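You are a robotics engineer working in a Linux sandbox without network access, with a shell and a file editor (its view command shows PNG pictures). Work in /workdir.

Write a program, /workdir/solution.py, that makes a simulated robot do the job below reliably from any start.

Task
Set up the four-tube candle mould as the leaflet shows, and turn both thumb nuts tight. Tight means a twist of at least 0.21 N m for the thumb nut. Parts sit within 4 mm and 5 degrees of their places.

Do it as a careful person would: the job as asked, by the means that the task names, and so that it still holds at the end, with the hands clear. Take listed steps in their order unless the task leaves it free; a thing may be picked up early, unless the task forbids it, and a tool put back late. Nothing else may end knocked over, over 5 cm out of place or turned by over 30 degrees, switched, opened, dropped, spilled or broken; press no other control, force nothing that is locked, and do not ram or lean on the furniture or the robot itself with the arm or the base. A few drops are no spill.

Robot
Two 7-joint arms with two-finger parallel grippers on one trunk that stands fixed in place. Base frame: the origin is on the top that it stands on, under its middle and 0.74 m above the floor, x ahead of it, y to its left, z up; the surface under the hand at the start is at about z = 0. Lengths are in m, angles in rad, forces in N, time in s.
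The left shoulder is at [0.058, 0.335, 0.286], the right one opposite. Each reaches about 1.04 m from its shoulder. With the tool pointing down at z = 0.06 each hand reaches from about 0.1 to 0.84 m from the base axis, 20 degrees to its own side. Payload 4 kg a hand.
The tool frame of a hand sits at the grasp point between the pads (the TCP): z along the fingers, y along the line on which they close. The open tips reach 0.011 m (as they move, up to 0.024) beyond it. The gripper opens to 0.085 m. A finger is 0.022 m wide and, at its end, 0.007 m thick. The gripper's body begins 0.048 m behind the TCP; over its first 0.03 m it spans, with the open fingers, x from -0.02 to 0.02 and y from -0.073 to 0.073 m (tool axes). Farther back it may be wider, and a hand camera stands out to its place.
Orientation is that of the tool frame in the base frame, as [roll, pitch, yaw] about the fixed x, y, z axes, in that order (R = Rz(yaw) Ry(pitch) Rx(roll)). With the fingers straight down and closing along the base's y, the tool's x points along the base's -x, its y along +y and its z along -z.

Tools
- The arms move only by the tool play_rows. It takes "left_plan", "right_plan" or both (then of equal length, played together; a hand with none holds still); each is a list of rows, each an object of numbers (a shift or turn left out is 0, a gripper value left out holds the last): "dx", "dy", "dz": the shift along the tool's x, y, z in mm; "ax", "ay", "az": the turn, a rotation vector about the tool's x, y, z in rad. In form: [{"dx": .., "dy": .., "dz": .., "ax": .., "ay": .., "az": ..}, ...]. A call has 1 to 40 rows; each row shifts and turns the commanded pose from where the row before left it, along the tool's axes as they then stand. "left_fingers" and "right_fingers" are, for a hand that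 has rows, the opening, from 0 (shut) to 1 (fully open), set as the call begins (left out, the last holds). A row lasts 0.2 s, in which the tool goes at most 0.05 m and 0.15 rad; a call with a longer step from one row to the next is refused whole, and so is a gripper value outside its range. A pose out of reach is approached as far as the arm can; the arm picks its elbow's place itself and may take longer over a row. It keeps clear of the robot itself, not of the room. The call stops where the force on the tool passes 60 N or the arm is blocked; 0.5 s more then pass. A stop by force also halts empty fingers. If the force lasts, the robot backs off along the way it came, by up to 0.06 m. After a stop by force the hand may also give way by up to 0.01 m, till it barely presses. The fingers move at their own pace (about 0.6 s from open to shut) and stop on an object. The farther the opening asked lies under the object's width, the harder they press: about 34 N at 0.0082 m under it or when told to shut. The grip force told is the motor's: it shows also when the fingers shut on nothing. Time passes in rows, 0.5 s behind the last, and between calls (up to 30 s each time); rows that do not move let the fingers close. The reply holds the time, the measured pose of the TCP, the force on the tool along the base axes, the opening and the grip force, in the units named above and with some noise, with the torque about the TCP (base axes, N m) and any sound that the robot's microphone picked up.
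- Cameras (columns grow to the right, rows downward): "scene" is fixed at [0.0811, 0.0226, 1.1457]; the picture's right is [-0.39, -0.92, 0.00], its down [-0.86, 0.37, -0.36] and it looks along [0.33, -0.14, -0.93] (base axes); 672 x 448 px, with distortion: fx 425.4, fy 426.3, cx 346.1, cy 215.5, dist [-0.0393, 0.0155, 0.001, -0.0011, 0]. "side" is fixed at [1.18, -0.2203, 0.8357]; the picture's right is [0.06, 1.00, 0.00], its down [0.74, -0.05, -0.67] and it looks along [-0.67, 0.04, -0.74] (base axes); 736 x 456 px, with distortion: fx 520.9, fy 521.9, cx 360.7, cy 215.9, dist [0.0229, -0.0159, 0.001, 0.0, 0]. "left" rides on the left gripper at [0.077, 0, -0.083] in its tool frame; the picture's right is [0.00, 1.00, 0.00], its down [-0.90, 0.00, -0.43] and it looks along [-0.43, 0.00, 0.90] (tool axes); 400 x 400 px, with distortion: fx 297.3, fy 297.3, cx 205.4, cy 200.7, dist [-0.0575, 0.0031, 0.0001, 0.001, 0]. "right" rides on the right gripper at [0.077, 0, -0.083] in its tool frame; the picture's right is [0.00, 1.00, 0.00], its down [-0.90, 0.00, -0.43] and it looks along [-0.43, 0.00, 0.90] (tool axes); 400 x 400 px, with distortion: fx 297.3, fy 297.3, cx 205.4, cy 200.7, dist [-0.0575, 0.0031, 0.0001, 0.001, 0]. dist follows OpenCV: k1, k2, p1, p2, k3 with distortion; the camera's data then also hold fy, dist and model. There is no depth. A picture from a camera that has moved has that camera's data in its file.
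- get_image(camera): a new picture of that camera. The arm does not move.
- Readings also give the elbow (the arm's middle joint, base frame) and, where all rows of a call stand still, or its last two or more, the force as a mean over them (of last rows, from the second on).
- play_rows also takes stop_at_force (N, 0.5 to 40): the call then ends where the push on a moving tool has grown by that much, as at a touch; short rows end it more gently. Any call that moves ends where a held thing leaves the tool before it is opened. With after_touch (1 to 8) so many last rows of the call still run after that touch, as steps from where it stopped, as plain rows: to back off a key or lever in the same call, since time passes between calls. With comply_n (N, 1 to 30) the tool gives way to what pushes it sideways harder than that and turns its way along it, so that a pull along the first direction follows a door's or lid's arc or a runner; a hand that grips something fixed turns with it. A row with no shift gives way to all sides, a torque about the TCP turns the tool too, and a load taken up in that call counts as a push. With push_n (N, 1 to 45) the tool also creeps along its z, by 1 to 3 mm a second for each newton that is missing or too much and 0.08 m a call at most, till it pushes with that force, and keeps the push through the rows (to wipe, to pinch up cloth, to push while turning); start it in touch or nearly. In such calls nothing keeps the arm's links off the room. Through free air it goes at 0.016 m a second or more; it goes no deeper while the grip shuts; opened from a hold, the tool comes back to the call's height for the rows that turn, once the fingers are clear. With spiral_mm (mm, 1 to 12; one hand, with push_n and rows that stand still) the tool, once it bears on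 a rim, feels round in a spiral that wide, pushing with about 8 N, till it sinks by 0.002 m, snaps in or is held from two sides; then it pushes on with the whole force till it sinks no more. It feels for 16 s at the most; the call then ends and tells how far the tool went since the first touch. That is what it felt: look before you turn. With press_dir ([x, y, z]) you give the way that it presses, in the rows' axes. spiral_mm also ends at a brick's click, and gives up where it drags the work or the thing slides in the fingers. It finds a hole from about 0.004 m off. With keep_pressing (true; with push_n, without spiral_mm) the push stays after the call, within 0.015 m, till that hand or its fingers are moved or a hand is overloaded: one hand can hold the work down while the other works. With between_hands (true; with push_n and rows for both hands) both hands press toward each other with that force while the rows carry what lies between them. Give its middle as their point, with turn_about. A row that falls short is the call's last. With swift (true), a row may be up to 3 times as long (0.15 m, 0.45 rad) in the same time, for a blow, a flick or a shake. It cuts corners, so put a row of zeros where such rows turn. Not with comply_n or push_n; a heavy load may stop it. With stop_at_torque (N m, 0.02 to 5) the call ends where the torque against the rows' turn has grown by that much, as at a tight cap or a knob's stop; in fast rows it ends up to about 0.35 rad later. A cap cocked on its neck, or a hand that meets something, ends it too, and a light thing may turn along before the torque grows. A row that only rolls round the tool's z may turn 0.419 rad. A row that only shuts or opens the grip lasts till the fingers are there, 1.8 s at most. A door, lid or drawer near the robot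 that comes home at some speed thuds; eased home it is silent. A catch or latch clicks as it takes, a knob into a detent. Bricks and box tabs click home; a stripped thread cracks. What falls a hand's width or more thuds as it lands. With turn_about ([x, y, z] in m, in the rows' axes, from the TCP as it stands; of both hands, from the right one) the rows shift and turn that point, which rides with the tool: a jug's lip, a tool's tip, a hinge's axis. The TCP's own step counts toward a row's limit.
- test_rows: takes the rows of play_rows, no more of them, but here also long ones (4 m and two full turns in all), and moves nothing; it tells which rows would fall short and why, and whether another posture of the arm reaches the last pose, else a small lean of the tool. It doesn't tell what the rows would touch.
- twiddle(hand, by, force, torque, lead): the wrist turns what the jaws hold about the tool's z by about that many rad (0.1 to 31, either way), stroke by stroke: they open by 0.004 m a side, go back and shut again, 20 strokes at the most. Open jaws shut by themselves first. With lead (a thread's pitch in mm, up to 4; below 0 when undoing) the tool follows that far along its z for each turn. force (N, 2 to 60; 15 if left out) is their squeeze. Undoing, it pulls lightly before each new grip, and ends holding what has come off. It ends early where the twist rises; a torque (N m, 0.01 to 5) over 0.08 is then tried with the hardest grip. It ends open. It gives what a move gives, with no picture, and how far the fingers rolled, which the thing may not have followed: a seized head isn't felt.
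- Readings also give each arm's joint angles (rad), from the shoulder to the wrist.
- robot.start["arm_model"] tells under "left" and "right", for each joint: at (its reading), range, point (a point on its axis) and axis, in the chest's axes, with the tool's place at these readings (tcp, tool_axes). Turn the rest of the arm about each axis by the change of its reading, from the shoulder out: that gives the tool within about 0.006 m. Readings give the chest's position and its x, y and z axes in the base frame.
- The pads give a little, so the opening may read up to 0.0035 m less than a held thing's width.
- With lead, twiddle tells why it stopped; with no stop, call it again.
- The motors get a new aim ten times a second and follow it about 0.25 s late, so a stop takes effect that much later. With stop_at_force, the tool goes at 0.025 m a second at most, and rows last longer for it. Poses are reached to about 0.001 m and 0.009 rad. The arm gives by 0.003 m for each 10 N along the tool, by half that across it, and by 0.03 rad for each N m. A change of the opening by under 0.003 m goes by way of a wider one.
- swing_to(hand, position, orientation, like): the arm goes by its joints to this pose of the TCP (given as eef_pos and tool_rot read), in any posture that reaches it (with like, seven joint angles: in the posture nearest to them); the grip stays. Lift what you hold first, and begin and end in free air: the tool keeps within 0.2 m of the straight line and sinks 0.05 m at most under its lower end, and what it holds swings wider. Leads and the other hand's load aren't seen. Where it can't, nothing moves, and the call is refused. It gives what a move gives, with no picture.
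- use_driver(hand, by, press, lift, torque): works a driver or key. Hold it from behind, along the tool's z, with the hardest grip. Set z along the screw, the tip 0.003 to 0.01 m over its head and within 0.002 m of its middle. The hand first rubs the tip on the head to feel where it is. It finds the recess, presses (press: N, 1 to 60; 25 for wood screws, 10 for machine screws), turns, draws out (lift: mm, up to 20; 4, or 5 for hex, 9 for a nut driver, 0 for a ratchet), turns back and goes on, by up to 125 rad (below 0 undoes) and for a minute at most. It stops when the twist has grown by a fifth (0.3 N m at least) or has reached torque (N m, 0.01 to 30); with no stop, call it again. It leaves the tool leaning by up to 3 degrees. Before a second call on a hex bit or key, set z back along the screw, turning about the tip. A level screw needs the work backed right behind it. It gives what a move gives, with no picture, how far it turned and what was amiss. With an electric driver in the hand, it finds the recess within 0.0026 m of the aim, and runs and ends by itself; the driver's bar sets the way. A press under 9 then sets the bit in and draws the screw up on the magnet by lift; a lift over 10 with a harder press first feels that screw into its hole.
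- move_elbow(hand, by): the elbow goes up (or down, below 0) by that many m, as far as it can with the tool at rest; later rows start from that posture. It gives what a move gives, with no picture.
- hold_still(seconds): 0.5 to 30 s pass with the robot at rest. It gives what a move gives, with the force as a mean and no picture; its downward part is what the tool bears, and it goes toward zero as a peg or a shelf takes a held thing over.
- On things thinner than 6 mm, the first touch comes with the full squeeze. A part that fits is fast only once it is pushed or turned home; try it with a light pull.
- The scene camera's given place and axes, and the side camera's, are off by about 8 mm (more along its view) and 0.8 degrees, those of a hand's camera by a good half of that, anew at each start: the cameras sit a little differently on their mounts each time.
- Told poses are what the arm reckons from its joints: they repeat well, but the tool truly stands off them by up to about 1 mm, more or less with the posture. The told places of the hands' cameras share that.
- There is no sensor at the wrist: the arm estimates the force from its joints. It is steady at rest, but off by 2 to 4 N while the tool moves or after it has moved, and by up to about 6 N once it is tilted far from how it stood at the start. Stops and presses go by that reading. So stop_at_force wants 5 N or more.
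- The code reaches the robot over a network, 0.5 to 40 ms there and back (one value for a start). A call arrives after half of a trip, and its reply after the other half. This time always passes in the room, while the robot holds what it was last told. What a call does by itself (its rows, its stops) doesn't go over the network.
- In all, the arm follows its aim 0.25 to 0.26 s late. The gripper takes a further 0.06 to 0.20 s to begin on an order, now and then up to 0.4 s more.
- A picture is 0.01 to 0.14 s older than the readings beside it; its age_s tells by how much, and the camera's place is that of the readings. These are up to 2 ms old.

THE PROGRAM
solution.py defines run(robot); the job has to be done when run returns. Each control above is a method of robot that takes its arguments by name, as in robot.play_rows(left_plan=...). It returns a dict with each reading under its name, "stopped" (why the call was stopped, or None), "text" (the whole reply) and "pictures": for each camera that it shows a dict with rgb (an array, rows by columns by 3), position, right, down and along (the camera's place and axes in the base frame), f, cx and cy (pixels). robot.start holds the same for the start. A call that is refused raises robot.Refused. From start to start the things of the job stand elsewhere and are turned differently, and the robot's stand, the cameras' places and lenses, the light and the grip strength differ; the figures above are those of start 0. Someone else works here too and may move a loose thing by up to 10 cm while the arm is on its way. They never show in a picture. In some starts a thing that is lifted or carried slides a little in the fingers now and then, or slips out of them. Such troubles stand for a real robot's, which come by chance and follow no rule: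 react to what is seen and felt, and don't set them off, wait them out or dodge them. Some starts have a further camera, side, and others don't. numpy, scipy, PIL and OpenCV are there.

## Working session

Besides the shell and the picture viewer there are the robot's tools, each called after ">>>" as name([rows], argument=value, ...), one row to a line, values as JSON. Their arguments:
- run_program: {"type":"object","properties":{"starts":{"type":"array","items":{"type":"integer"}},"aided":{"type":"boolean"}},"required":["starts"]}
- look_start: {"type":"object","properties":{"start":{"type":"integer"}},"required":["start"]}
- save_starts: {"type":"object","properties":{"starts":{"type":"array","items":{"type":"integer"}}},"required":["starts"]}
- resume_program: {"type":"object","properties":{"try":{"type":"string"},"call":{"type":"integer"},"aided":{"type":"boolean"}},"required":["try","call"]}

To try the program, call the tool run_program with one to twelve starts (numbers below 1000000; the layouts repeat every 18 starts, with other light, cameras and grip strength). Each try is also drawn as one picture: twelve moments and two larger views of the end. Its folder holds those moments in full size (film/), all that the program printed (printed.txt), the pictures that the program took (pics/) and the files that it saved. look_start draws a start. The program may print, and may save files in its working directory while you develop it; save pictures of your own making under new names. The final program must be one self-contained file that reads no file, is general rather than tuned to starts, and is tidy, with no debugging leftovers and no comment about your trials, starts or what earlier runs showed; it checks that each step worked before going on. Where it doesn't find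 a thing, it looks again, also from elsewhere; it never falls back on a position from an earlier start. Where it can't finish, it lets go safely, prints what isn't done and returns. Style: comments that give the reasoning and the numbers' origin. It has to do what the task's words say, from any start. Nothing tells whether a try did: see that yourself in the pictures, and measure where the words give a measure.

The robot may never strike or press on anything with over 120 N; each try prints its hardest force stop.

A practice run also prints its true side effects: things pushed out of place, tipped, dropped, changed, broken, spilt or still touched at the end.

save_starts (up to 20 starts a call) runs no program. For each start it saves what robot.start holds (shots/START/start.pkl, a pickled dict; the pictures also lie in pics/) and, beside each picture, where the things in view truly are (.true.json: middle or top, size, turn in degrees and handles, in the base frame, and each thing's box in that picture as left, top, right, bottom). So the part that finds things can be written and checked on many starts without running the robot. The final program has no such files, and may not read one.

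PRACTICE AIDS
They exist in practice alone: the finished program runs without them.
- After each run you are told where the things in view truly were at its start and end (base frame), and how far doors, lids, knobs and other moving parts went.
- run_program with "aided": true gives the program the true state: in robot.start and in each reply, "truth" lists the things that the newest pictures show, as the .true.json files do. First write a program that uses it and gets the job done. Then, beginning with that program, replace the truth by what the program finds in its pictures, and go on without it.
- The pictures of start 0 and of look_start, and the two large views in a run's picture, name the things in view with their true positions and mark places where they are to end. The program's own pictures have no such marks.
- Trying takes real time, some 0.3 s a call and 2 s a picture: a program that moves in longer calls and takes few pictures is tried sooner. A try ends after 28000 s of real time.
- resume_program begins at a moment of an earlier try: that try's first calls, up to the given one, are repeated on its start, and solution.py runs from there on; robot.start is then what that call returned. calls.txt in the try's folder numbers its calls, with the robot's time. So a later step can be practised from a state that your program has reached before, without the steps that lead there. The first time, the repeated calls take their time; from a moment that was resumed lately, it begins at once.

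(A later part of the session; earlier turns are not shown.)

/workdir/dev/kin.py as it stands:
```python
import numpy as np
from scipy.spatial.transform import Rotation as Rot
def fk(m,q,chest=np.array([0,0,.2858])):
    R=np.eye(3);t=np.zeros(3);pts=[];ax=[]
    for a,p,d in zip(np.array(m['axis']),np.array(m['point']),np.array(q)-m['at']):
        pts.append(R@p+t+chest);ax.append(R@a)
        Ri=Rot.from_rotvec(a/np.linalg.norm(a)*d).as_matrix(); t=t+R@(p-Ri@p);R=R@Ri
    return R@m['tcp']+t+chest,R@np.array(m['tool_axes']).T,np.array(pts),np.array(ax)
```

```bash
cd /workdir; ls runs | tail -1; cat > dev/lg <<'E'
#!/bin/bash
grep -v PIC /workdir/runs/$1/log.txt | sed -e 's/stopped in row \([0-9]*\) (.* hand): /STOP\1 /; s/the force on the tool changed by as much as was asked/touch/; s/; the commanded pose.*//; s/play_ //; s/right_fingers/f/; s/left_fingers/f/; s/ M \[[^]]*\]//;s/  */ /g' | tr -d "'" | cut -c1-${2:-260}
E
chmod +x dev/lg; dev/lg $(ls runs | tail -1)
```

```text
006_start6
#1 [140] swing r {} p [ 579.9 -450.1 360.1] r [-3.14 0.003 -0.203] F [-1.5 1.6 0.7] g 24.8 0.1 q [ 0. 0.57 0.49 0.95 -0.26 1.68 0.19]
#3 [142] swing r {} p [ 777.9 -154.7 220.2] r [ 3.14 -0.419 0.245] F [-1.3 1.1 0.1] g 24.8 0.1 q [ 0.45 0.84 0.51 1. -0.48 0.98 0.26]
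#4 [144] r {f: 0.588, n: 1} p [ 777.9 -155.2 220.3] r [-3.141 -0.419 0.237] F [-0.9 0.2 -0.3] g 50.0 0.0
#6 [145] r {n: 5} p [ 778.3 -155.2 122.6] r [ 3.142 -0.42 0.238] F [-0.5 2.3 -0.7] g 50.0 0.0
#7 [146] r {f: 0.0, n: 3} p [ 778.2 -155.1 121.8] r [ 3.141 -0.419 0.237] F [-0.9 1.2 0.7] g 26.6 32.6
#8 [148] r {n: 6} p [ 778.1 -155.6 300. ] r [ 3.141 -0.419 0.235] F [-0.1 1.9 -0.8] g 26.6 32.4
#10 [151] swing r {} p [475.3 43.6 300.5] r [-3.138 -0.419 0.852] F [-0.2 0.1 -0.2] g 26.6 33.1 q [ 1.01 0.34 0.44 1.58 -0.32 0.86 0.4 ]
#12 [153] r {n: 6} p [475.9 42.4 162. ] r [-3.138 -0.419 0.852] F [ 0.7 0.4 -0.8] g 26.6 32.6
 TRUTH mould tube [([0.476, 0.043, 0.109], 0, 178.0)]
#15 [156] r {stop_at_force: 6, n: 12} p [475.9 43.2 135.6] r [-3.136 -0.419 0.852] F [-0.6 1.1 0.5] g 26.6 33.0 STOP12 touch
 TRUTH mould tube [([0.475, 0.044, 0.083], 0, 178.0)]
#17 [157] r {push_n: 15, n: 5} p [476.7 44. 135.6] r [-3.138 -0.428 0.852] F [-3.2 0.1 14. ] g 26.6 32.8
 TRUTH mould tube [([0.476, 0.044, 0.083], 1, 178.0)]
#19 [159] r {f: 0.471, n: 3} p [476.5 44. 135.6] r [-3.138 -0.428 0.852] F [ 0. 1.1 -0.6] g 40.7 0.0
#20 [160] r {n: 3} p [475.4 43. 209.7] r [-3.14 -0.417 0.855] F [-0.1 1.4 0.5] g 40.7 0.0
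 TRUTH mould tube [([0.475, 0.044, 0.083], 0, 178.0)]
#23 [162] swing r {} p [ 738.4 -207.3 219.9] r [-3.141 -0.422 0.176] F [-1.7 1.6 0.2] g 40.7 0.1 q [ 0.43 0.71 0.48 1.25 -0.45 0.84 0.29]
#24 [163] r {f: 0.588, n: 1} p [ 738.4 -207.1 219.9] r [ 3.142 -0.424 0.178] F [-1.9 1.9 0.7] g 50.0 0.1
#26 [166] r {n: 5} p [ 737.9 -207.1 122.3] r [ 3.142 -0.424 0.178] F [-2.1 1.6 -0.8] g 50.0 0.1
#27 [167] r {f: 0.0, n: 3} p [ 738.6 -207. 123.6] r [-3.14 -0.424 0.176] F [-1.1 1.5 3.2] g 26.6 32.6
#28 [170] r {n: 6} p [ 738.4 -207. 299.8] r [ 3.142 -0.421 0.176] F [-1.2 1.8 -1.3] g 26.6 32.1
#30 [172] swing r {} p [450. 14.8 300.1] r [-3.14 -0.416 0.855] F [-0.6 2.1 -0.6] g 26.6 33.2 q [ 1.03 0.26 0.44 1.7 -0.28 0.83 0.39]
#32 [174] r {n: 6} p [450.8 14.7 164.5] r [-3.14 -0.416 0.855] F [-1.6 0.8 -0.1] g 26.6 32.7
 TRUTH mould tube [([0.451, 0.015, 0.11], 1, -178.0)]
#35 [177] r {stop_at_force: 6, n: 12} p [451.5 15.4 137.5] r [-3.141 -0.416 0.855] F [-1. 0. 0.] g 26.3 32.9 STOP12 touch
 TRUTH mould tube [([0.451, 0.015, 0.083], 1, -178.0)]
#37 [178] r {push_n: 15, n: 5} p [452.8 16.3 137.6] r [-3.141 -0.428 0.855] F [-2.4 -1.1 14.4] g 26.3 33.4
 TRUTH mould tube [([0.452, 0.016, 0.083], 1, -178.0)]
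#39 [180] r {f: 0.471, n: 3} p [453.1 16.4 137.5] r [-3.14 -0.426 0.855] F [-1.4 1.7 0.8] g 39.6 0.1
#40 [182] r {n: 3} p [451.6 15.3 210.4] r [ 3.14 -0.417 0.857] F [-0.5 0.4 -1. ] g 39.6 0.0
 TRUTH mould tube [([0.451, 0.014, 0.083], 0, -178.0)]
#43 [184] swing r {} p [ 698. -259.8 219.8] r [ 3.14 -0.419 0.112] F [-1.1 0.8 0.6] g 39.6 0.0 q [ 0.39 0.61 0.47 1.44 -0.42 0.76 0.31]
#44 [185] r {f: 0.588, n: 1} p [ 698. -259.7 219.8] r [ 3.14 -0.419 0.112] F [-1.7 1.5 0.3] g 49.7 0.0
#46 [186] r {n: 5} p [ 698.4 -260.2 121.5] r [ 3.14 -0.419 0.112] F [-1.2 1.7 -0.3] g 49.7 0.1
#47 [188] r {f: 0.0, n: 3} p [ 698.4 -260.2 121.8] r [ 3.14 -0.419 0.112] F [-0.8 1.3 0.9] g 26.3 32.9
#48 [190] r {n: 6} p [ 697.8 -259.8 300.4] r [ 3.14 -0.419 0.112] F [-0.8 2.6 -0.4] g 26.3 32.3
#50 [192] swing r {} p [425.3 -13.8 300.3] r [ 3.14 -0.419 0.854] F [-1.2 1.7 -0.4] g 26.3 32.5 q [ 1.05 0.16 0.46 1.81 -0.24 0.79 0.37]
#52 [194] r {n: 6} p [425.3 -14.1 162.6] r [ 3.14 -0.419 0.854] F [-0.1 1.4 0.1] g 26.3 33.1
 TRUTH mould tube [([0.425, -0.014, 0.11], 0, -175.0)]
#55 [195] r {n: 1} p [428.5 -13.8 162.9] r [ 3.14 -0.419 0.854] F [-0.3 1.9 -0.9] g 26.3 32.1
#56 [197] r {stop_at_force: 6, n: 12} p [428.1 -13.9 135.8] r [ 3.14 -0.417 0.854] F [-0.2 2.4 0.7] g 26.3 33.4 STOP12 touch
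 TRUTH mould tube [([0.428, -0.014, 0.083], 0, -175.0)]
#58 [199] r {push_n: 15, n: 5} p [429.1 -13. 135.5] r [ 3.142 -0.424 0.852] F [-2.8 -0.7 15.2] g 26.3 32.7
 TRUTH mould tube [([0.428, -0.013, 0.083], 1, -175.0)]
#60 [201] r {f: 0.471, n: 3} p [428.9 -13. 135.6] r [ 3.141 -0.422 0.852] F [0.2 1.7 0. ] g 39.6 0.0
#61 [202] r {n: 3} p [428. -13.8 212.2] r [ 3.141 -0.422 0.852] F [ 0. 2. -0.8] g 39.6 0.1
 TRUTH mould tube [([0.427, -0.014, 0.083], 0, -175.0)]
#64 [204] swing r {} p [ 658.1 -312.4 219.3] r [-3.136 -0.421 0.026] F [-1.1 1.1 0.6] g 39.6 0.0 q [ 0.34 0.51 0.48 1.61 -0.42 0.68 0.34]
#65 [205] r {f: 0.588, n: 1} p [ 658.1 -312.3 220.5] r [-3.138 -0.421 0.026] F [-1.9 1.7 -0.7] g 49.7 0.0
#67 [207] r {n: 5} p [ 657.6 -312.1 122. ] r [-3.136 -0.421 0.026] F [-2.3 2.2 0.3] g 49.7 0.0
#68 [208] r {f: 0.0, n: 3} p [ 657.7 -312.2 122. ] r [-3.136 -0.421 0.026] F [-1.9 2.1 0.9] g 26.6 32.6
#69 [210] r {n: 6} p [ 657.7 -311.4 300.3] r [-3.136 -0.421 0.026] F [-0.8 1.8 -0.8] g 26.6 33.2
#71 [212] swing r {} p [400.6 -42.5 300.6] r [-3.14 -0.419 0.855] F [-0.3 0.5 -1.8] g 26.6 32.8 q [ 1.01 0.07 0.4 1.9 -0.18 0.77 0.35]
#73 [214] r {n: 6} p [400.1 -43.4 163.1] r [-3.14 -0.419 0.853] F [ 0.2 1.3 -0.9] g 26.6 33.0
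 TRUTH mould tube [([0.4, -0.043, 0.11], 0, -170.0)]
#76 [215] r {n: 1} p [400.7 -39.4 163.2] r [-3.14 -0.419 0.853] F [-0.8 0.3 -1.2] g 26.6 32.4
#77 [218] r {stop_at_force: 6, n: 12} p [401.4 -39.8 136.3] r [ 3.136 -0.417 0.857] F [0.9 0.6 1.5] g 26.6 33.3 STOP11 touch
 TRUTH mould tube [([0.401, -0.04, 0.083], 1, -171.0)]
#79 [219] r {push_n: 15, n: 5} p [402. -38.8 136.1] r [ 3.135 -0.424 0.857] F [ 0. -1.8 13.5] g 26.6 32.8
 TRUTH mould tube [([0.402, -0.04, 0.083], 2, -171.0)]
#81 [221] r {f: 0.471, n: 3} p [401.7 -39. 136.2] r [ 3.133 -0.424 0.859] F [-1.2 0.2 0. ] g 40.0 0.1
#82 [223] r {n: 3} p [401.6 -39.1 214.5] r [ 3.14 -0.421 0.855] F [-0.6 2. -0.8] g 40.0 0.1
 TRUTH mould tube [([0.401, -0.042, 0.083], 0, -171.0)]
#85 [227] swing r {} p [ 580.2 -449.9 360.2] r [ 3.141 0.002 -0.197] F [-1.3 1.8 0.4] g 40.0 0.1 q [ 0. 0.57 0.5 0.95 -0.26 1.68 0.2 ]
#86 [236] swing l {} p [155.5 213.7 240.2] r [-3.138 -0.403 1.414] F [ 3.1 0. -0.1] g 85.3 0.1 q [ 0.73 -0. -0.51 2.19 0.18 1.32 -2.73]
#87 [236] l {f: 0.529, n: 2} p [155.2 213.3 189.8] r [-3.138 -0.403 1.415] F [ 1.1 2.3 -0.1] g 45.4 0.0
#89 [238] l {n: 4} p [155.1 214.5 114.9] r [-3.14 -0.402 1.418] F [ 1.6 2.9 -1.2] g 45.4 0.1
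#90 [239] l {f: 0.0, n: 3} p [155.1 214.5 115. ] r [-3.14 -0.402 1.418] F [ 2.1 2.9 -1.5] g 18.7 32.9
#91 [241] l {n: 7} p [154.7 214.1 299.7] r [-3.14 -0.4 1.417] F [ 2.1 0.4 -2.6] g 18.7 33.0
#93 [250] swing l {} p [514.8 89. 300. ] r [-3.14 -0.4 -0.484] F [ 0.7 -1. 0.9] g 18.7 32.7 q [ 0.48 0.24 -0.01 1.69 0.01 0.82 -0.01]
#94 [250] l {n: 2} p [516. 89.2 276. ] r [-3.14 -0.4 -0.484] F [-0.2 1.3 -1. ] g 18.7 32.5
 TRUTH spacer sleeve [([0.515, 0.088, 0.229], 0, 23.0)]
#97 [254] l {stop_at_force: 6, n: 15} p [515.2 89.5 246.9] r [-3.134 -0.402 -0.485] F [ 3. 1.4 -1.4] g 18.7 32.7
 TRUTH spacer sleeve [([0.515, 0.089, 0.2], 0, 23.0)]
#99 [260] l {stop_at_force: 8, n: 27} p [516. 89.9 124.9] r [-3.138 -0.398 -0.484] F [2.8 1.1 1.2] g 18.7 32.6 STOP27 touch
 TRUTH spacer sleeve [([0.515, 0.089, 0.078], 0, 23.0)]
#101 [262] l {f: 0.471, n: 3} p [515.8 89.5 124.9] r [-3.138 -0.398 -0.484] F [1.1 1.3 0. ] g 39.6 0.1
#102 [263] l {n: 4} p [515.1 89.7 220.2] r [-3.138 -0.398 -0.484] F [1.5 0.3 0.4] g 39.6 0.0
 TRUTH spacer sleeve [([0.515, 0.089, 0.078], 0, 23.0)]
#105 [272] swing l {} p [103.1 167. 240.2] r [ 3.141 -0.4 0.992] F [ 3.4 -0.1 -0.5] g 39.6 0.2 q [ 1.43 0.02 -0.23 2.16 0.2 1.32 -2.73]
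#106 [272] l {f: 0.529, n: 2} p [102.8 167.4 189.8] r [ 3.142 -0.401 0.991] F [1.8 1.2 0.8] g 44.6 0.0
#108 [274] l {n: 4} p [103.5 167.2 115.1] r [-3.142 -0.4 0.991] F [ 1.2 0. -0.1] g 44.6 0.0
#109 [275] l {f: 0.0, n: 3} p [103.5 167.2 115.1] r [-3.142 -0.4 0.991] F [1.1 0.2 0. ] g 18.4 32.5
#110 [277] l {n: 7} p [103.5 167.3 300.1] r [-3.142 -0.398 0.991] F [ 2.8 1.2 -1.1] g 18.4 32.6
#112 [286] swing l {} p [360.5 -88.7 299.4] r [-3.138 -0.4 -0.948] F [-0.2 1.8 0. ] g 18.4 32.4 q [ 0.92 0.24 -0.03 1.69 0.02 0.81 -0.02]
#113 [286] l {n: 2} p [360.9 -89.2 275.8] r [-3.138 -0.4 -0.948] F [ 1. -0.3 -1.2] g 18.4 32.8
 TRUTH spacer sleeve [([0.36, -0.09, 0.228], 0, 20.0)]
#116 [287] l {n: 1} p [363.2 -89.7 275.7] r [-3.138 -0.4 -0.946] F [0.6 0.2 0.4] g 18.4 33.2
#117 [291] l {stop_at_force: 6, n: 15} p [362.8 -89.1 246.4] r [-3.138 -0.4 -0.948] F [1.9 0.3 1.2] g 18.4 32.9
 TRUTH spacer sleeve [([0.362, -0.09, 0.199], 0, 20.0)]
#119 [297] l {stop_at_force: 8, n: 27} p [362.4 -88.8 125.1] r [-3.138 -0.4 -0.948] F [1.3 1.6 3.6] g 18.4 33.1 STOP27 touch
 TRUTH spacer sleeve [([0.362, -0.09, 0.078], 0, 20.0)]
#121 [298] l {f: 0.471, n: 3} p [362.4 -88.8 125. ] r [-3.138 -0.4 -0.948] F [1.8 1. 3. ] g 40.0 0.0
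#122 [299] l {n: 4} p [362.6 -88.3 220.1] r [-3.138 -0.4 -0.948] F [ 1.2 1.1 -1.6] g 40.0 0.0
 TRUTH spacer sleeve [([0.362, -0.089, 0.078], 0, 20.0)]
```

```bash
cd /workdir; ls; ls dev dev/src runs; cat dev/src/10_motion.py; cat dev/xc.py dev/x2.py dev/devlog.py
```

```text
dev
pics
runs
shots
solution.py
start0
dev:
a.png
b.png
cal4.pkl
devlog.py
grid.py
kin.py
leaf.png
lg
lib0.py
m0.png
m1.png
m2.png
m6.npy
mont.py
pg.py
src
t1.py
t2.py
t3.py
t4.py
t5.py
t6.py
tab.py
vis0.py
x1.py
x2.py
xc.py

dev/src:
10_motion.py

runs:
002_start6
003_start6
004_start1
004_start4
004_start6
004_start9
005_start6
006_start6
import numpy as np
import cv2
from scipy.spatial.transform import Rotation

UP = np.array([0.0, 0.0, 1.0])


def turn(rotvec):
    return cv2.Rodrigues(np.asarray(rotvec, float))[0]


def turn_of(matrix):
    return Rotation.from_matrix(matrix).as_rotvec()


def about_z(angle):
    c, s = np.cos(angle), np.sin(angle)
    return np.array([[c, -s, 0.0], [s, c, 0.0], [0.0, 0.0, 1.0]])


def wrap(angle, period=2 * np.pi):
    return (angle + period / 2) % period - period / 2


def norm(v):
    return float(np.linalg.norm(v))


def at(xy, z):
    return np.array([xy[0], xy[1], z], float)


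def attitude(azimuth, lean=0.0):
    return about_z(azimuth) @ turn([0, -lean, 0]) @ np.diag([1.0, -1.0, -1.0])


class Trouble(Exception):
    pass


class Arm:
    def __init__(self, robot, name):
        self.robot, self.name = robot, name
        model = robot.start["arm_model"][name]
        chest, axes = np.array(robot.start["chest position"]), np.array(robot.start["chest axes"])
        self.zero = np.array(model["at"])
        self.limits = np.array(model["range"])
        self.points = np.array(model["point"]) @ axes + chest
        self.axes = np.array(model["axis"]) @ axes
        self.tcp = np.array(model["tcp"]) @ axes + chest
        self.tool = (np.array(model["tool_axes"]) @ axes).T
        _, self.tool_up, points, joint_axes = self.forward(np.zeros(7))
        self.sense = np.sign(joint_axes.sum(1))
        self.shoulder = at(points[0], points[1][2])
        self.upper, self.fore = norm(points[3] - points[1]), norm(points[5] - points[3])
        self.hand = norm(self.tcp - self.points[5])
        self.swivel = 0.5 if name == "right" else 0.0
        self.read(robot.start)
        self.aim, self.aim_rot = self.pos, self.rot

    def forward(self, q):
        rot, shift, points, axes = np.eye(3), np.zeros(3), [], []
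        for axis, point, angle in zip(self.axes, self.points, q - self.zero):
            points.append(rot @ point + shift)
            axes.append(rot @ axis)
            step = turn(axis * angle)
            shift, rot = shift + rot @ (point - step @ point), rot @ step
        return rot @ self.tcp + shift, rot @ self.tool, np.array(points), np.array(axes)

    def bearing(self, p):
        return float(np.arctan2(p[1] - self.shoulder[1], p[0] - self.shoulder[0]))

    def span(self, pos, rot):
        return norm(pos - self.hand * rot[:, 2] - self.shoulder)

    def inverse(self, pos, rot):
        wrist = pos - self.hand * rot[:, 2]
        span = self.span(pos, rot)
        cos = (span ** 2 - self.upper ** 2 - self.fore ** 2) / (2 * self.upper * self.fore)
        if abs(cos) > 0.97:
            return None
        bend = np.arccos(cos)
        lift = np.arccos((wrist[2] - self.shoulder[2]) / span) - np.arcsin(self.fore * np.sin(bend) / span)
        q = np.array([self.bearing(wrist), lift, -self.swivel, bend, 0, 0, 0]) * self.sense
        free = [0, 1, 3]
        for _ in range(5):
            _, straight, points, axes = self.forward(q)
            jac = np.cross(axes[free], points[5] - points[free]).T
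            q[free] += np.clip(np.linalg.lstsq(jac, wrist - points[5], rcond=1e-3)[0], -0.4, 0.4)
        _, straight, points, _ = self.forward(q)
        rest = self.tool_up @ straight.T @ rot @ self.tool_up.T
        a, b = np.arctan2(rest[1, 2], rest[0, 2]), np.arccos(np.clip(rest[2, 2], -1, 1))
        c = np.arctan2(rest[2, 1], -rest[2, 0])
        if abs(a) > 2.0:
            a, b, c = wrap(a + np.pi), -b, wrap(c + np.pi)
        q[4:] = np.array([a, b, c]) * self.sense[4:]
        inside = (q > self.limits[:, 0] + 0.04).all() and (q < self.limits[:, 1] - 0.04).all()
        return q if inside and norm(wrist - points[5]) < 0.002 else None

    def read(self, reply):
        name = self.name
        self.reply = reply
        self.pos = np.array(reply[name + "_eef_pos"])
        self.rot = Rotation.from_euler("xyz", reply[name + "_tool_rot"]).as_matrix()
        self.q = np.array(reply[name + "_joint angles"])
        self.force = np.array(reply[name + "_ft_force"])
        self.moment = np.array(reply[name + "_moment"])
        self.gap = reply[name + "_finger_gap"]

    def line(self, pos=None, rot=None, step=0.03, still=0, gap=None, **options):
        pos = self.aim if pos is None else np.asarray(pos, float)
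        rot = self.aim_rot if rot is None else rot
        shift, spin = pos - self.aim, turn_of(self.aim_rot.T @ rot)
        n = int(np.ceil(max(norm(shift) / step, norm(spin) / 0.12, 1)))
        rows = []
        for i in range(n):
            local = (self.aim_rot @ turn(spin * i / n)).T @ shift * 1000 / n
            rows.append(dict(zip(("dx", "dy", "dz", "ax", "ay", "az"), map(float, [*local, *spin / n]))))
        options[self.name + "_plan"] = rows + [{"dz": 0.0}] * still
        if gap is not None:
            options[self.name + "_fingers"] = float(np.clip(gap / 0.085, 0, 1))
        self.read(self.robot.play_rows(**options))
        lost = self.reply["stopped"] or "push_n" in options or "comply_n" in options
        self.aim, self.aim_rot = (self.pos, self.rot) if lost else (pos, rot)
        return self.reply["stopped"]

    def swing(self, pos, rot):
        pos = np.asarray(pos, float)
        q = self.inverse(pos, rot)
        if q is None:
            raise Trouble("out of reach")
        self.read(self.robot.swing_to(hand=self.name, position=pos.tolist(), like=q.tolist(),
                                      orientation=Rotation.from_matrix(rot).as_euler("xyz").tolist()))
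        self.aim, self.aim_rot = (self.pos, self.rot) if self.reply["stopped"] else (pos, rot)
        return self.reply["stopped"]

def things(r,name): return [t for t in r['truth'] if t['name']==name]
def tr(robot,name,i=None):
    r=robot.get_image(camera='side');T=things(r,name)
    LOG('   TRUTH',name,[(t['centre'],t['tilt'],t['yaw']) for t in (T if i is None else T[i:i+1])])
def down(a): return (a.rot.T@-UP).tolist()
def run(robot):
    L=Arm(robot,'left');R=Arm(robot,'right')
    R.swing([0.58,-0.45,0.36],attitude(-0.2))
    S=robot.get_image(camera='scene')
    b=things(S,'mould base')[0]; c=np.array(b['centre']); yaw=np.radians(b['yaw']);u=about_z(yaw)[:,0]
    tubes=[np.array(t['centre']) for t in things(S,'mould tube')];sp=[np.array(t['centre']) for t in things(S,'spacer sleeve')]
    holes=[c+u*k*.038 for k in(-1.5,-.5,.5,1.5)];studs=[c+u*k*.118 for k in(-1,1)]
    az=R.bearing(c)+wrap(yaw-R.bearing(c),np.pi);lean=.42
    for i in range(4):
        p=tubes[i];A=attitude(R.bearing(p),lean)
        R.swing(at(p,.22),A);R.line(gap=.05);robot.get_image(camera='right')
        R.line(at(p,.122),still=1)
        R.line(gap=0,still=2);off=R.rot.T@(at(p,.009)-R.pos);off[1]=0
        R.line(at(p,.30));robot.get_image(camera='right')
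        A=attitude(az,lean);R.swing(at(holes[i],.30),A)
        robot.get_image(camera='right')
        g=at(holes[i],.05)-A@off
        R.line(g,still=1);robot.get_image(camera='right');tr(robot,'mould tube',i)
        if i==2: R.line(R.aim+[.002,0,0])
        if i==3: R.line(R.aim+[0,.004,0])
        R.line(R.aim-[0,0,.035],step=.003,stop_at_force=6);tr(robot,'mould tube',i)
        if R.pos[2]>.14: R.line(push_n=8,spiral_mm=5,press_dir=down(R),still=2);tr(robot,'mould tube',i)
        R.line(push_n=15,press_dir=down(R),still=4);tr(robot,'mould tube',i)
        R.line(gap=.04,still=2);R.line(at(R.aim,.22));robot.get_image(camera='right');tr(robot,'mould tube',i)
    R.swing([0.58,-0.45,0.36],attitude(-0.2))
    for i in range(2):
        p=sp[i];lean=.4;A=attitude(L.bearing(p)+2.3,lean)
        L.swing(at(p,.24),A);L.line(at(p,.19),gap=.045);robot.get_image(camera='left')
        L.line(at(p,.115),still=1)
        L.line(gap=0,still=2);off=L.rot.T@(at(p,.009)-L.pos);off[1]=0
        L.line(at(p,.30));robot.get_image(camera='left')
        A=attitude(L.bearing(studs[i]),lean);L.swing(at(studs[i],.30),A)
        g=at(studs[i],.17)-A@off
        L.line(g,still=1);robot.get_image(camera='left');tr(robot,'spacer sleeve',i)
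        if i==1: L.line(L.aim+[.002,0,0])
        L.line(L.aim-[0,0,.03],step=.002,stop_at_force=6);tr(robot,'spacer sleeve',i)
        if L.reply['stopped']: L.line(push_n=8,spiral_mm=4,press_dir=down(L),still=2);tr(robot,'spacer sleeve',i)
        L.line(at(L.aim,.115),step=.005,stop_at_force=8);tr(robot,'spacer sleeve',i)
        L.line(gap=.04,still=2);L.line(at(L.aim,.22));robot.get_image(camera='left');tr(robot,'spacer sleeve',i)

import pickle as _pk, time as _tm
np.set_printoptions(precision=4,suppress=True,linewidth=220)
_LOG=open('log.txt','w')
def LOG(*a):
    print(*a,file=_LOG,flush=True)
class _Spy:
    def __init__(s,r):
        s._r=r;s.start=dict(r.start);s.start.setdefault('arm_model',_MODEL);s.Refused=r.Refused;s._n=0;s._last=r.start
    def __getattr__(s,name):
        def call(**kw):
            s._n+=1
            try: r=getattr(s._r,name)(**kw)
            except s.Refused as e:
                LOG(f'#{s._n}',name,'REFUSED',e);raise
            if name=='get_image':
                c=kw['camera']
                _pk.dump(dict(pic={k:v for k,v in r['pictures'][c].items()},last={k:v for k,v in s._last.items() if k not in('pictures','text')},truth=r.get('truth')),open(f'p{s._n:04d}_{c}.pkl','wb'))
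                LOG(f'#{s._n} PIC {c}')
            elif name=='test_rows': LOG(f'#{s._n} test',r['text'])
            else:
                s._last=r
                h=kw.get('hand') or ('left' if 'left_plan' in kw else 'right')
                o={k:(round(v,3) if isinstance(v,float) else v) for k,v in kw.items() if k not in('hand','left_plan','right_plan','position','orientation','like','press_dir','turn_about')}
                if h+'_plan' in kw: o['n']=len(kw[h+'_plan'])
                ex=[l for l in r['text'].split('\n') if not l.startswith(('left_','right_','chest','clock','left joints','right joints','stops so','force stops so'))]
                LOG(f"#{s._n} [{r['clock']:.0f}] {name[:5]} {h[0]}",o,'p',np.round(np.array(r[h+'_eef_pos'])*1e3,1),'r',np.array(r[h+'_tool_rot']),'F',np.array(r[h+'_ft_force']),'M',np.array(r[h+'_moment']),'g',round(r[h+'_finger_gap']*1e3,1),r[h+'_grasp_force'],*(['q',np.round(r[h+'_joint angles'],2)] if name in('swing_to','twiddle') else []),*ex)
            return r
        return call
_run=run
def run(robot):
    _run(_Spy(robot))
_MODEL={'left': {'at': [-0.12392, 0.33528, -0.75573, 1.55456, 0.2337, 1.34495, 2.48325], 'range': [[-3.05433, 3.05433], [-2.19911, 2.19911], [-3.05433, 3.05433], [0.03491, 2.53073], [-3.05433, 3.05433], [-2.04204, 2.04204], [-3.05433, 3.05433]], 'point': [[0.06, 0.33, -0.1283], [0.0593, 0.3353, 0.0], [0.1272, 0.3502, 0.1987], [0.1924, 0.3537, 0.3988], [0.3497, 0.2245, 0.3535], [0.4314, 0.1614, 0.3298], [0.4313, 0.1613, 0.1624]], 'axis': [[0.0, 0.0, -1.0], [-0.1236, 0.9923, 0.0], [0.3265, 0.0407, 0.9443], [0.5528, 0.8022, -0.2256], [0.7719, -0.5949, -0.2241], [0.6104, 0.7921, 0.0], [-0.0002, 0.0001, -1.0]], 'slides': [False, False, False, False, False, False, False], 'tcp': [0.4313, 0.1613, 0.0203], 'tool_axes':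 [[-1.0, -0.0017, 0.0002], [-0.0017, 1.0, 0.0001], [-0.0002, 0.0001, -1.0]]}, 'right': {'at': [-0.5798, 0.39567, 0.35901, 1.26484, -0.13544, 1.50465, -2.21866], 'range': [[-3.05433, 3.05433], [-2.19911, 2.19911], [-3.05433, 3.05433], [0.03491, 2.53073], [-3.05433, 3.05433], [-2.04204, 2.04204], [-3.05433, 3.05433]], 'point': [[0.06, -0.33, -0.1283], [0.0571, -0.3345, 0.0], [0.1214, -0.3843, 0.1942], [0.1942, -0.4248, 0.3874], [0.3249, -0.5867, 0.3728], [0.3888, -0.6708, 0.3658], [0.3889, -0.6708, 0.1983]], 'axis': [[0.0, 0.0, 1.0], [0.5479, 0.8366, 0.0], [-0.3225, 0.2112, -0.9227], [0.7842, 0.6056, -0.1354], [-0.6027, 0.7952, 0.0662], [0.7969, 0.6041, -0.0007], [0.0007, 0.0003, 1.0]], 'slides': [False, False, False, False, False, False, False], 'tcp': [0.3888, -0.6708, 0.0563], 'tool_axes': [[-1.0, -0.0008, 0.0007], [-0.0008, 1.0, -0.0003], [-0.0007, -0.0003, -1.0]]}}
```

```bash
cd /workdir; cat dev/vis0.py; cat dev/t4.py; cat dev/t6.py; cat dev/lg; cat dev/pg.py; tail -5 runs/006_start6/calls.txt; ls runs/006_start6 | head -50
```

```text
import numpy as np, cv2, json, pickle
from scipy.spatial.transform import Rotation as Rot
from scipy.optimize import least_squares
from scipy.ndimage import map_coordinates
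np.set_printoptions(precision=4,suppress=True,linewidth=200)
def loadpic(f):
    d=json.load(open(f[:-4]+'.json')); d['rgb']=cv2.imread(f)[...,::-1].copy(); return d
class View:
    def __init__(s,pic,mount=np.zeros(6)):
        s.rgb=pic['rgb']; s.f=np.array([pic['f'],pic.get('fy',pic['f'])]); s.c=np.array([pic['cx'],pic['cy']]); s.dist=np.array(pic.get('dist',np.zeros(5)),float)
        s.p0=np.array(pic['position'],float); s.R0=Rot.from_matrix(np.array([pic['right'],pic['down'],pic['along']]).T).as_matrix()
        s.mount(mount)
    def mount(s,m):
        s.p=s.p0+s.R0@m[:3]; s.R=s.R0@Rot.from_rotvec(m[3:]).as_matrix(); return s
    def project(s,P):
        q=(np.asarray(P,float)-s.p)@s.R; x=q[...,0]/q[...,2];y=q[...,1]/q[...,2]
        k1,k2,p1,p2,k3=s.dist; r=x*x+y*y; g=1+r*(k1+r*(k2+r*k3))
        return np.stack([x*g+2*p1*x*y+p2*(r+2*x*x),y*g+p1*(r+2*y*y)+2*p2*x*y],-1)*s.f+s.c
    def ray(s,uv):
        uv=np.asarray(uv,float)
        K=np.array([[s.f[0],0,s.c[0]],[0,s.f[1],s.c[1]],[0,0,1]])
        n=cv2.undistortPoints(uv.reshape(-1,1,2),K,s.dist).reshape(uv.shape)
        return np.concatenate([n,np.ones(n.shape[:-1]+(1,))],-1)@s.R.T
    def on(s,uv,z):
        d=s.ray(uv); return s.p+d*((z-s.p[2])/d[...,2:])
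def edges(img,uv,n,w,sign=0):
    t=np.arange(-w-1,w+1.01,0.25); P=uv[:,None]+n[:,None]*t[None,:,None]
    S=cv2.remap(img.astype(np.float32),P[...,0].astype(np.float32),P[...,1].astype(np.float32),cv2.INTER_CUBIC,borderMode=cv2.BORDER_REPLICATE)
    D=S[:,8:]-S[:,:-8]; t=t[4:-4]
    G=np.linalg.norm(D,axis=2) if D.ndim==3 else (D*sign if sign else abs(D))
    k=np.clip(G.argmax(1),2,len(t)-3); i=np.arange(len(k))
    a,b,c=G[i,k-2],G[i,k],G[i,k+2]
    off=t[k]+np.clip(0.25*(a-c)/np.minimum(a-2*b+c,-1e-6),-.5,.5)
    return uv+n*off[:,None],b
def circ(c,r,n=24):
    a=np.arange(n)*2*np.pi/n; d=np.stack([np.cos(a),np.sin(a),0*a],1)
    return np.array(c)+r*d, np.stack([-np.sin(a),np.cos(a),0*a],1)
def line(a,b,n):
    a=np.array(a,float);b=np.array(b,float);t=(np.arange(n)+.5)/n
    return a+(b-a)*t[:,None],np.tile((b-a)/np.linalg.norm(b-a),(n,1))
def cat(L): return np.vstack([l[0] for l in L]),np.vstack([l[1] for l in L])
def normals(v,P,T):
    u=v.project(P); t=v.project(P+T*1e-4)-u; t/=np.linalg.norm(t,axis=1)[:,None]+1e-12
    return u,np.stack([-t[:,1],t[:,0]],1)
def draw(v,pts,sc=3,cols=((0,255,255),(0,0,255),(255,0,0))):
    im=cv2.resize(v.rgb[...,::-1],None,fx=sc,fy=sc,interpolation=cv2.INTER_CUBIC)
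    for U,c in zip(pts,cols):
        for u in U:
            if np.all(np.abs(u)<2000): cv2.circle(im,tuple(np.round((u+.5)*sc-.5).astype(int).tolist()),1,c,-1)
    return im
def solve(fun,x,x0,sig,scale=.3,iters=3):
    x=np.array(x,float);sig=np.asarray(sig,float)
    for _ in range(iters):
        r=fun(x);J=np.stack([(fun(x+d)-r)/1e-3 for d in np.diag(sig)*1e-3],1)
        dx=np.zeros(len(x))
        for k in range(5):
            w=1/(scale**2+(r+J@dx)**2*.25)
            H=J.T@(J*w[:,None])+np.eye(len(x));dx=-np.linalg.solve(H,J.T@(w*r)+(x-x0)/sig)
        x+=dx*sig
    return x,r+J@dx
from vis0 import *
from kin import fk
import glob,sys
def Rz(a): return Rot.from_rotvec([0,0,a]).as_matrix()
CP=np.array([.077,0,-.0827]);a=np.arcsin(.43);CR=np.array([[0,1,0],[-np.cos(a),0,-np.sin(a)],[-np.sin(a),0,np.cos(a)]]).T
def cal(s,h,src,jo,show=False):
    D=[pickle.load(open(f,'rb')) for f in sorted(glob.glob(f'../runs/004_start{s}/p*_{h}_cal.pkl'))]
    S=pickle.load(open(f'../shots/{s}/start.pkl','rb'));m=S['arm_model'][h]
    V=[View(d['pic']) for d in D];J=[]
    for v,d in zip(V,D):
        if src=='tool':
            R=Rot.from_euler('xyz',d['last'][h+'_tool_rot']).as_matrix();v.R0=R@CR;v.p0=np.array(d['last'][h+'_eef_pos'])+R@CP
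        _,_,pts,ax=fk(m,d['last'][h+'_joint angles'])
        J.append(np.vstack([v.R0.T@np.cross(ax,v.p0-pts).T,v.R0.T@ax.T]))
    b=[t for d in D for t in d['truth'] if t['name']=='mould base'][0]
    x=np.r_[np.zeros(6),b['centre'][:2],np.radians(b['yaw']),.02,.005,.14,.04,np.zeros(6)]
    def view(x,i): return V[i].mount(x[:6]+J[i][:,:6]@x[13:19]*jo)
    def model(x,i,vis):
        bx,by,ya,bz,hr,hl,hw=x[6:13]
        C=[[hl,-hw,bz],[hl,hw,bz],[-hl,hw,bz],[-hl,-hw,bz]]
        P,T=cat([circ([k*.038,0,bz],hr,16) for k in(-1.5,-.5,.5,1.5)]);T=-T
        P,T=cat([(P,T)]+[line(C[k],C[(k+1)%4],(14,40)[k%2]) for k in range(4) if vis[k]])
        return P@Rz(ya).T+[bx,by,0],T@Rz(ya).T
    VIS=[];x0=x.copy()
    for v in V:
        c=Rz(x[8]).T@(v.p0-[x[6],x[7],0]);VIS.append([c[0]<.13,c[1]<.03,c[0]>-.13,c[1]>-.03])
    for it,w in enumerate((12,8,5,3,2,1.5,1.5)):
        obs=[]
        for i in range(len(V)):
            v=view(x,i);P,T=model(x,i,VIS[i]);u,n=normals(v,P,T)
            im=v.rgb.astype(np.float32)
            if it<4: e,g=edges(100*np.log((im[...,1]+8)/(im[...,0]+8)),u,n,w,-1);ok=g>8;ok[:64]=False
            else:
                Y=im@[.3,.59,.11]
                e,g=edges(Y,u,n,w,1);e[:64],g[:64]=edges(Y,u[:64],n[:64],w,-1);ok=g>12
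            ok&=(u.min(1)>4)&(u.max(1)<395)&~((u[:,1]>235)&(abs(u[:,0]-205)>85))
            obs.append((e,n,ok))
        def res(x):
            return np.concatenate([((view(x,i).project(model(x,i,VIS[i])[0])-e)*n).sum(1)[ok] for i,(e,n,ok) in enumerate(obs)])
        x,fun=solve(res,x,x0,[.005]*3+[.01]*3+[.003,.003,.02,.002,.001,.001,.001]+[.001]*6,max(.3,w/5),2)
    print(s,h,src,jo,'med %.3f p90 %.3f'%tuple(np.percentile(abs(fun),[50,90])),np.round(x[:6]*1e3,1),'base',np.round((x[6:8]-b['centre'][:2])*1e3,1),np.round(x[9:13]*1e3,2),np.round(x[13:]*1e3,1))
    if show:
        ims=[draw(view(x,i),[view(x,i).project(model(x,i,VIS[i])[0]),obs[i][0][obs[i][2]]],2) for i in (1,3,5,6)]
        cv2.imwrite('a.png',np.vstack([np.hstack(ims[:2]),np.hstack(ims[2:])]))
    return x
if __name__=='__main__':
  out={}
  for s in (6,1,9,4):
    for h in('left','right'):
        for src,jo in(('cam',0),('tool',0),('cam',1),('tool',1)): out[s,h,src,jo]=cal(s,h,src,jo)
  pickle.dump(out,open('cal4.pkl','wb'))
# finger pad geometry from the calibrated cameras
from t4 import *
C=pickle.load(open('cal4.pkl','rb'))
def pads(gap,zt,xn,xf,dy,th):
    L=[]
    for sg in(-1,1):
        y=sg*gap/2+dy
        E=[line([xn,y+sg*(th-.0008),zt],[xn,y+sg*.001,zt],5)]
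        if gap>.02:E+=[line([xn-.002,y,zt],[xf+.003,y,zt],10),line([xf,y,zt-.003],[xf,y,zt-.035],16)]
        L+=[(P,-T*sg) for P,T in E]
    return cat(L)
for s in (6,1,9,4):
  for h in('left','right'):
    fs=sorted(glob.glob(f'../runs/004_start{s}/p*_{h}_*.pkl'))
    for f in [fs[0],fs[1],fs[-4],fs[-3]]:
        d=pickle.load(open(f,'rb'));v=View(d['pic']);v.p0=CP;v.R0=CR;v.mount(C[s,h,'cam',1][:6])
        gap=d['last'][h+'_finger_gap']
        x0=np.array([gap,np.interp(gap,[0,.025,.051,.085],[.024,.0235,.02,.011]),.011,-.011,0,.007,0]);x=x0.copy()
        def M(x):
            P,T=pads(*x[:6]);return P@Rz(x[6]).T,T
        for w in(4,2,1.5):
            u,n=normals(v,*M(x));e,g=edges(v.rgb@[.3,.59,.11],u,n,w,-1);ok=g>15
            x,r=solve(lambda x:((v.project(M(x)[0])-e)*n).sum(1)[ok],x,x0,[.002]*6+[.01])
        print(s,h,gap,np.round(x*1e3,2),ok.mean().round(2),np.median(abs(r)).round(2))
#!/bin/bash
grep -v PIC /workdir/runs/$1/log.txt | sed -e 's/stopped in row \([0-9]*\) (.* hand): /STOP\1 /; s/the force on the tool changed by as much as was asked/touch/; s/; the commanded pose.*//; s/play_ //; s/right_fingers/f/; s/left_fingers/f/; s/ M \[[^]]*\]//;s/  */ /g' | tr -d "'" | cut -c1-${2:-260}
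import sys,cv2,numpy as np,glob,pickle
# usage: pg.py run cols scale callnumbers...   (n or n:x0,y0,x1,y1)
run,cols,sc=sys.argv[1],int(sys.argv[2]),float(sys.argv[3])
ims=[]
for a in sys.argv[4:]:
    r=run
    if '/' in a: r,a=a.split('/')
    n,*c=a.split(':');f=glob.glob(f'/workdir/runs/{r}/p{int(n):04d}_*.pkl')[0]
    im=pickle.load(open(f,'rb'))['pic']['rgb'][...,::-1];s=sc
    if c: x0,y0,x1,y1=map(int,c[0].split(','));im=im[y0:y1,x0:x1];s=sc*400/max(im.shape[:2])
    im=cv2.resize(im,None,fx=s,fy=s,interpolation=cv2.INTER_CUBIC if s>1 else cv2.INTER_AREA)
    cv2.putText(im,n,(4,16),0,0.55,(0,255,255),1); ims.append(im)
h=max(i.shape[0] for i in ims);w=max(i.shape[1] for i in ims)
G=np.zeros((h*((len(ims)+cols-1)//cols),w*cols,3),np.uint8)
for k,i in enumerate(ims): G[k//cols*h:k//cols*h+i.shape[0],k%cols*w:k%cols*w+i.shape[1]]=i
cv2.imwrite('/workdir/dev/a.png',G)
232 296.6 s get_image
233 298.0 s play_rows
234 299.3 s play_rows
235 299.3 s get_image
236 299.3 s get_image
calls.txt
film
film.png
log.txt
p0002_scene.pkl
p0005_right.pkl
p0009_right.pkl
p0011_right.pkl
p0013_right.pkl
p0014_side.pkl
p0016_side.pkl
p0018_side.pkl
p0021_right.pkl
p0022_side.pkl
p0025_right.pkl
p0029_right.pkl
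p0031_right.pkl
p0033_right.pkl
p0034_side.pkl
p0036_side.pkl
p0038_side.pkl
p0041_right.pkl
p0042_side.pkl
p0045_right.pkl
p0049_right.pkl
p0051_right.pkl
p0053_right.pkl
p0054_side.pkl
p0057_side.pkl
p0059_side.pkl
p0062_right.pkl
p0063_side.pkl
p0066_right.pkl
p0070_right.pkl
p0072_right.pkl
p0074_right.pkl
p0075_side.pkl
p0078_side.pkl
p0080_side.pkl
p0083_right.pkl
p0084_side.pkl
p0088_left.pkl
p0092_left.pkl
p0095_left.pkl
p0096_side.pkl
p0098_side.pkl
p0100_side.pkl
p0103_left.pkl
p0104_side.pkl
p0107_left.pkl
```

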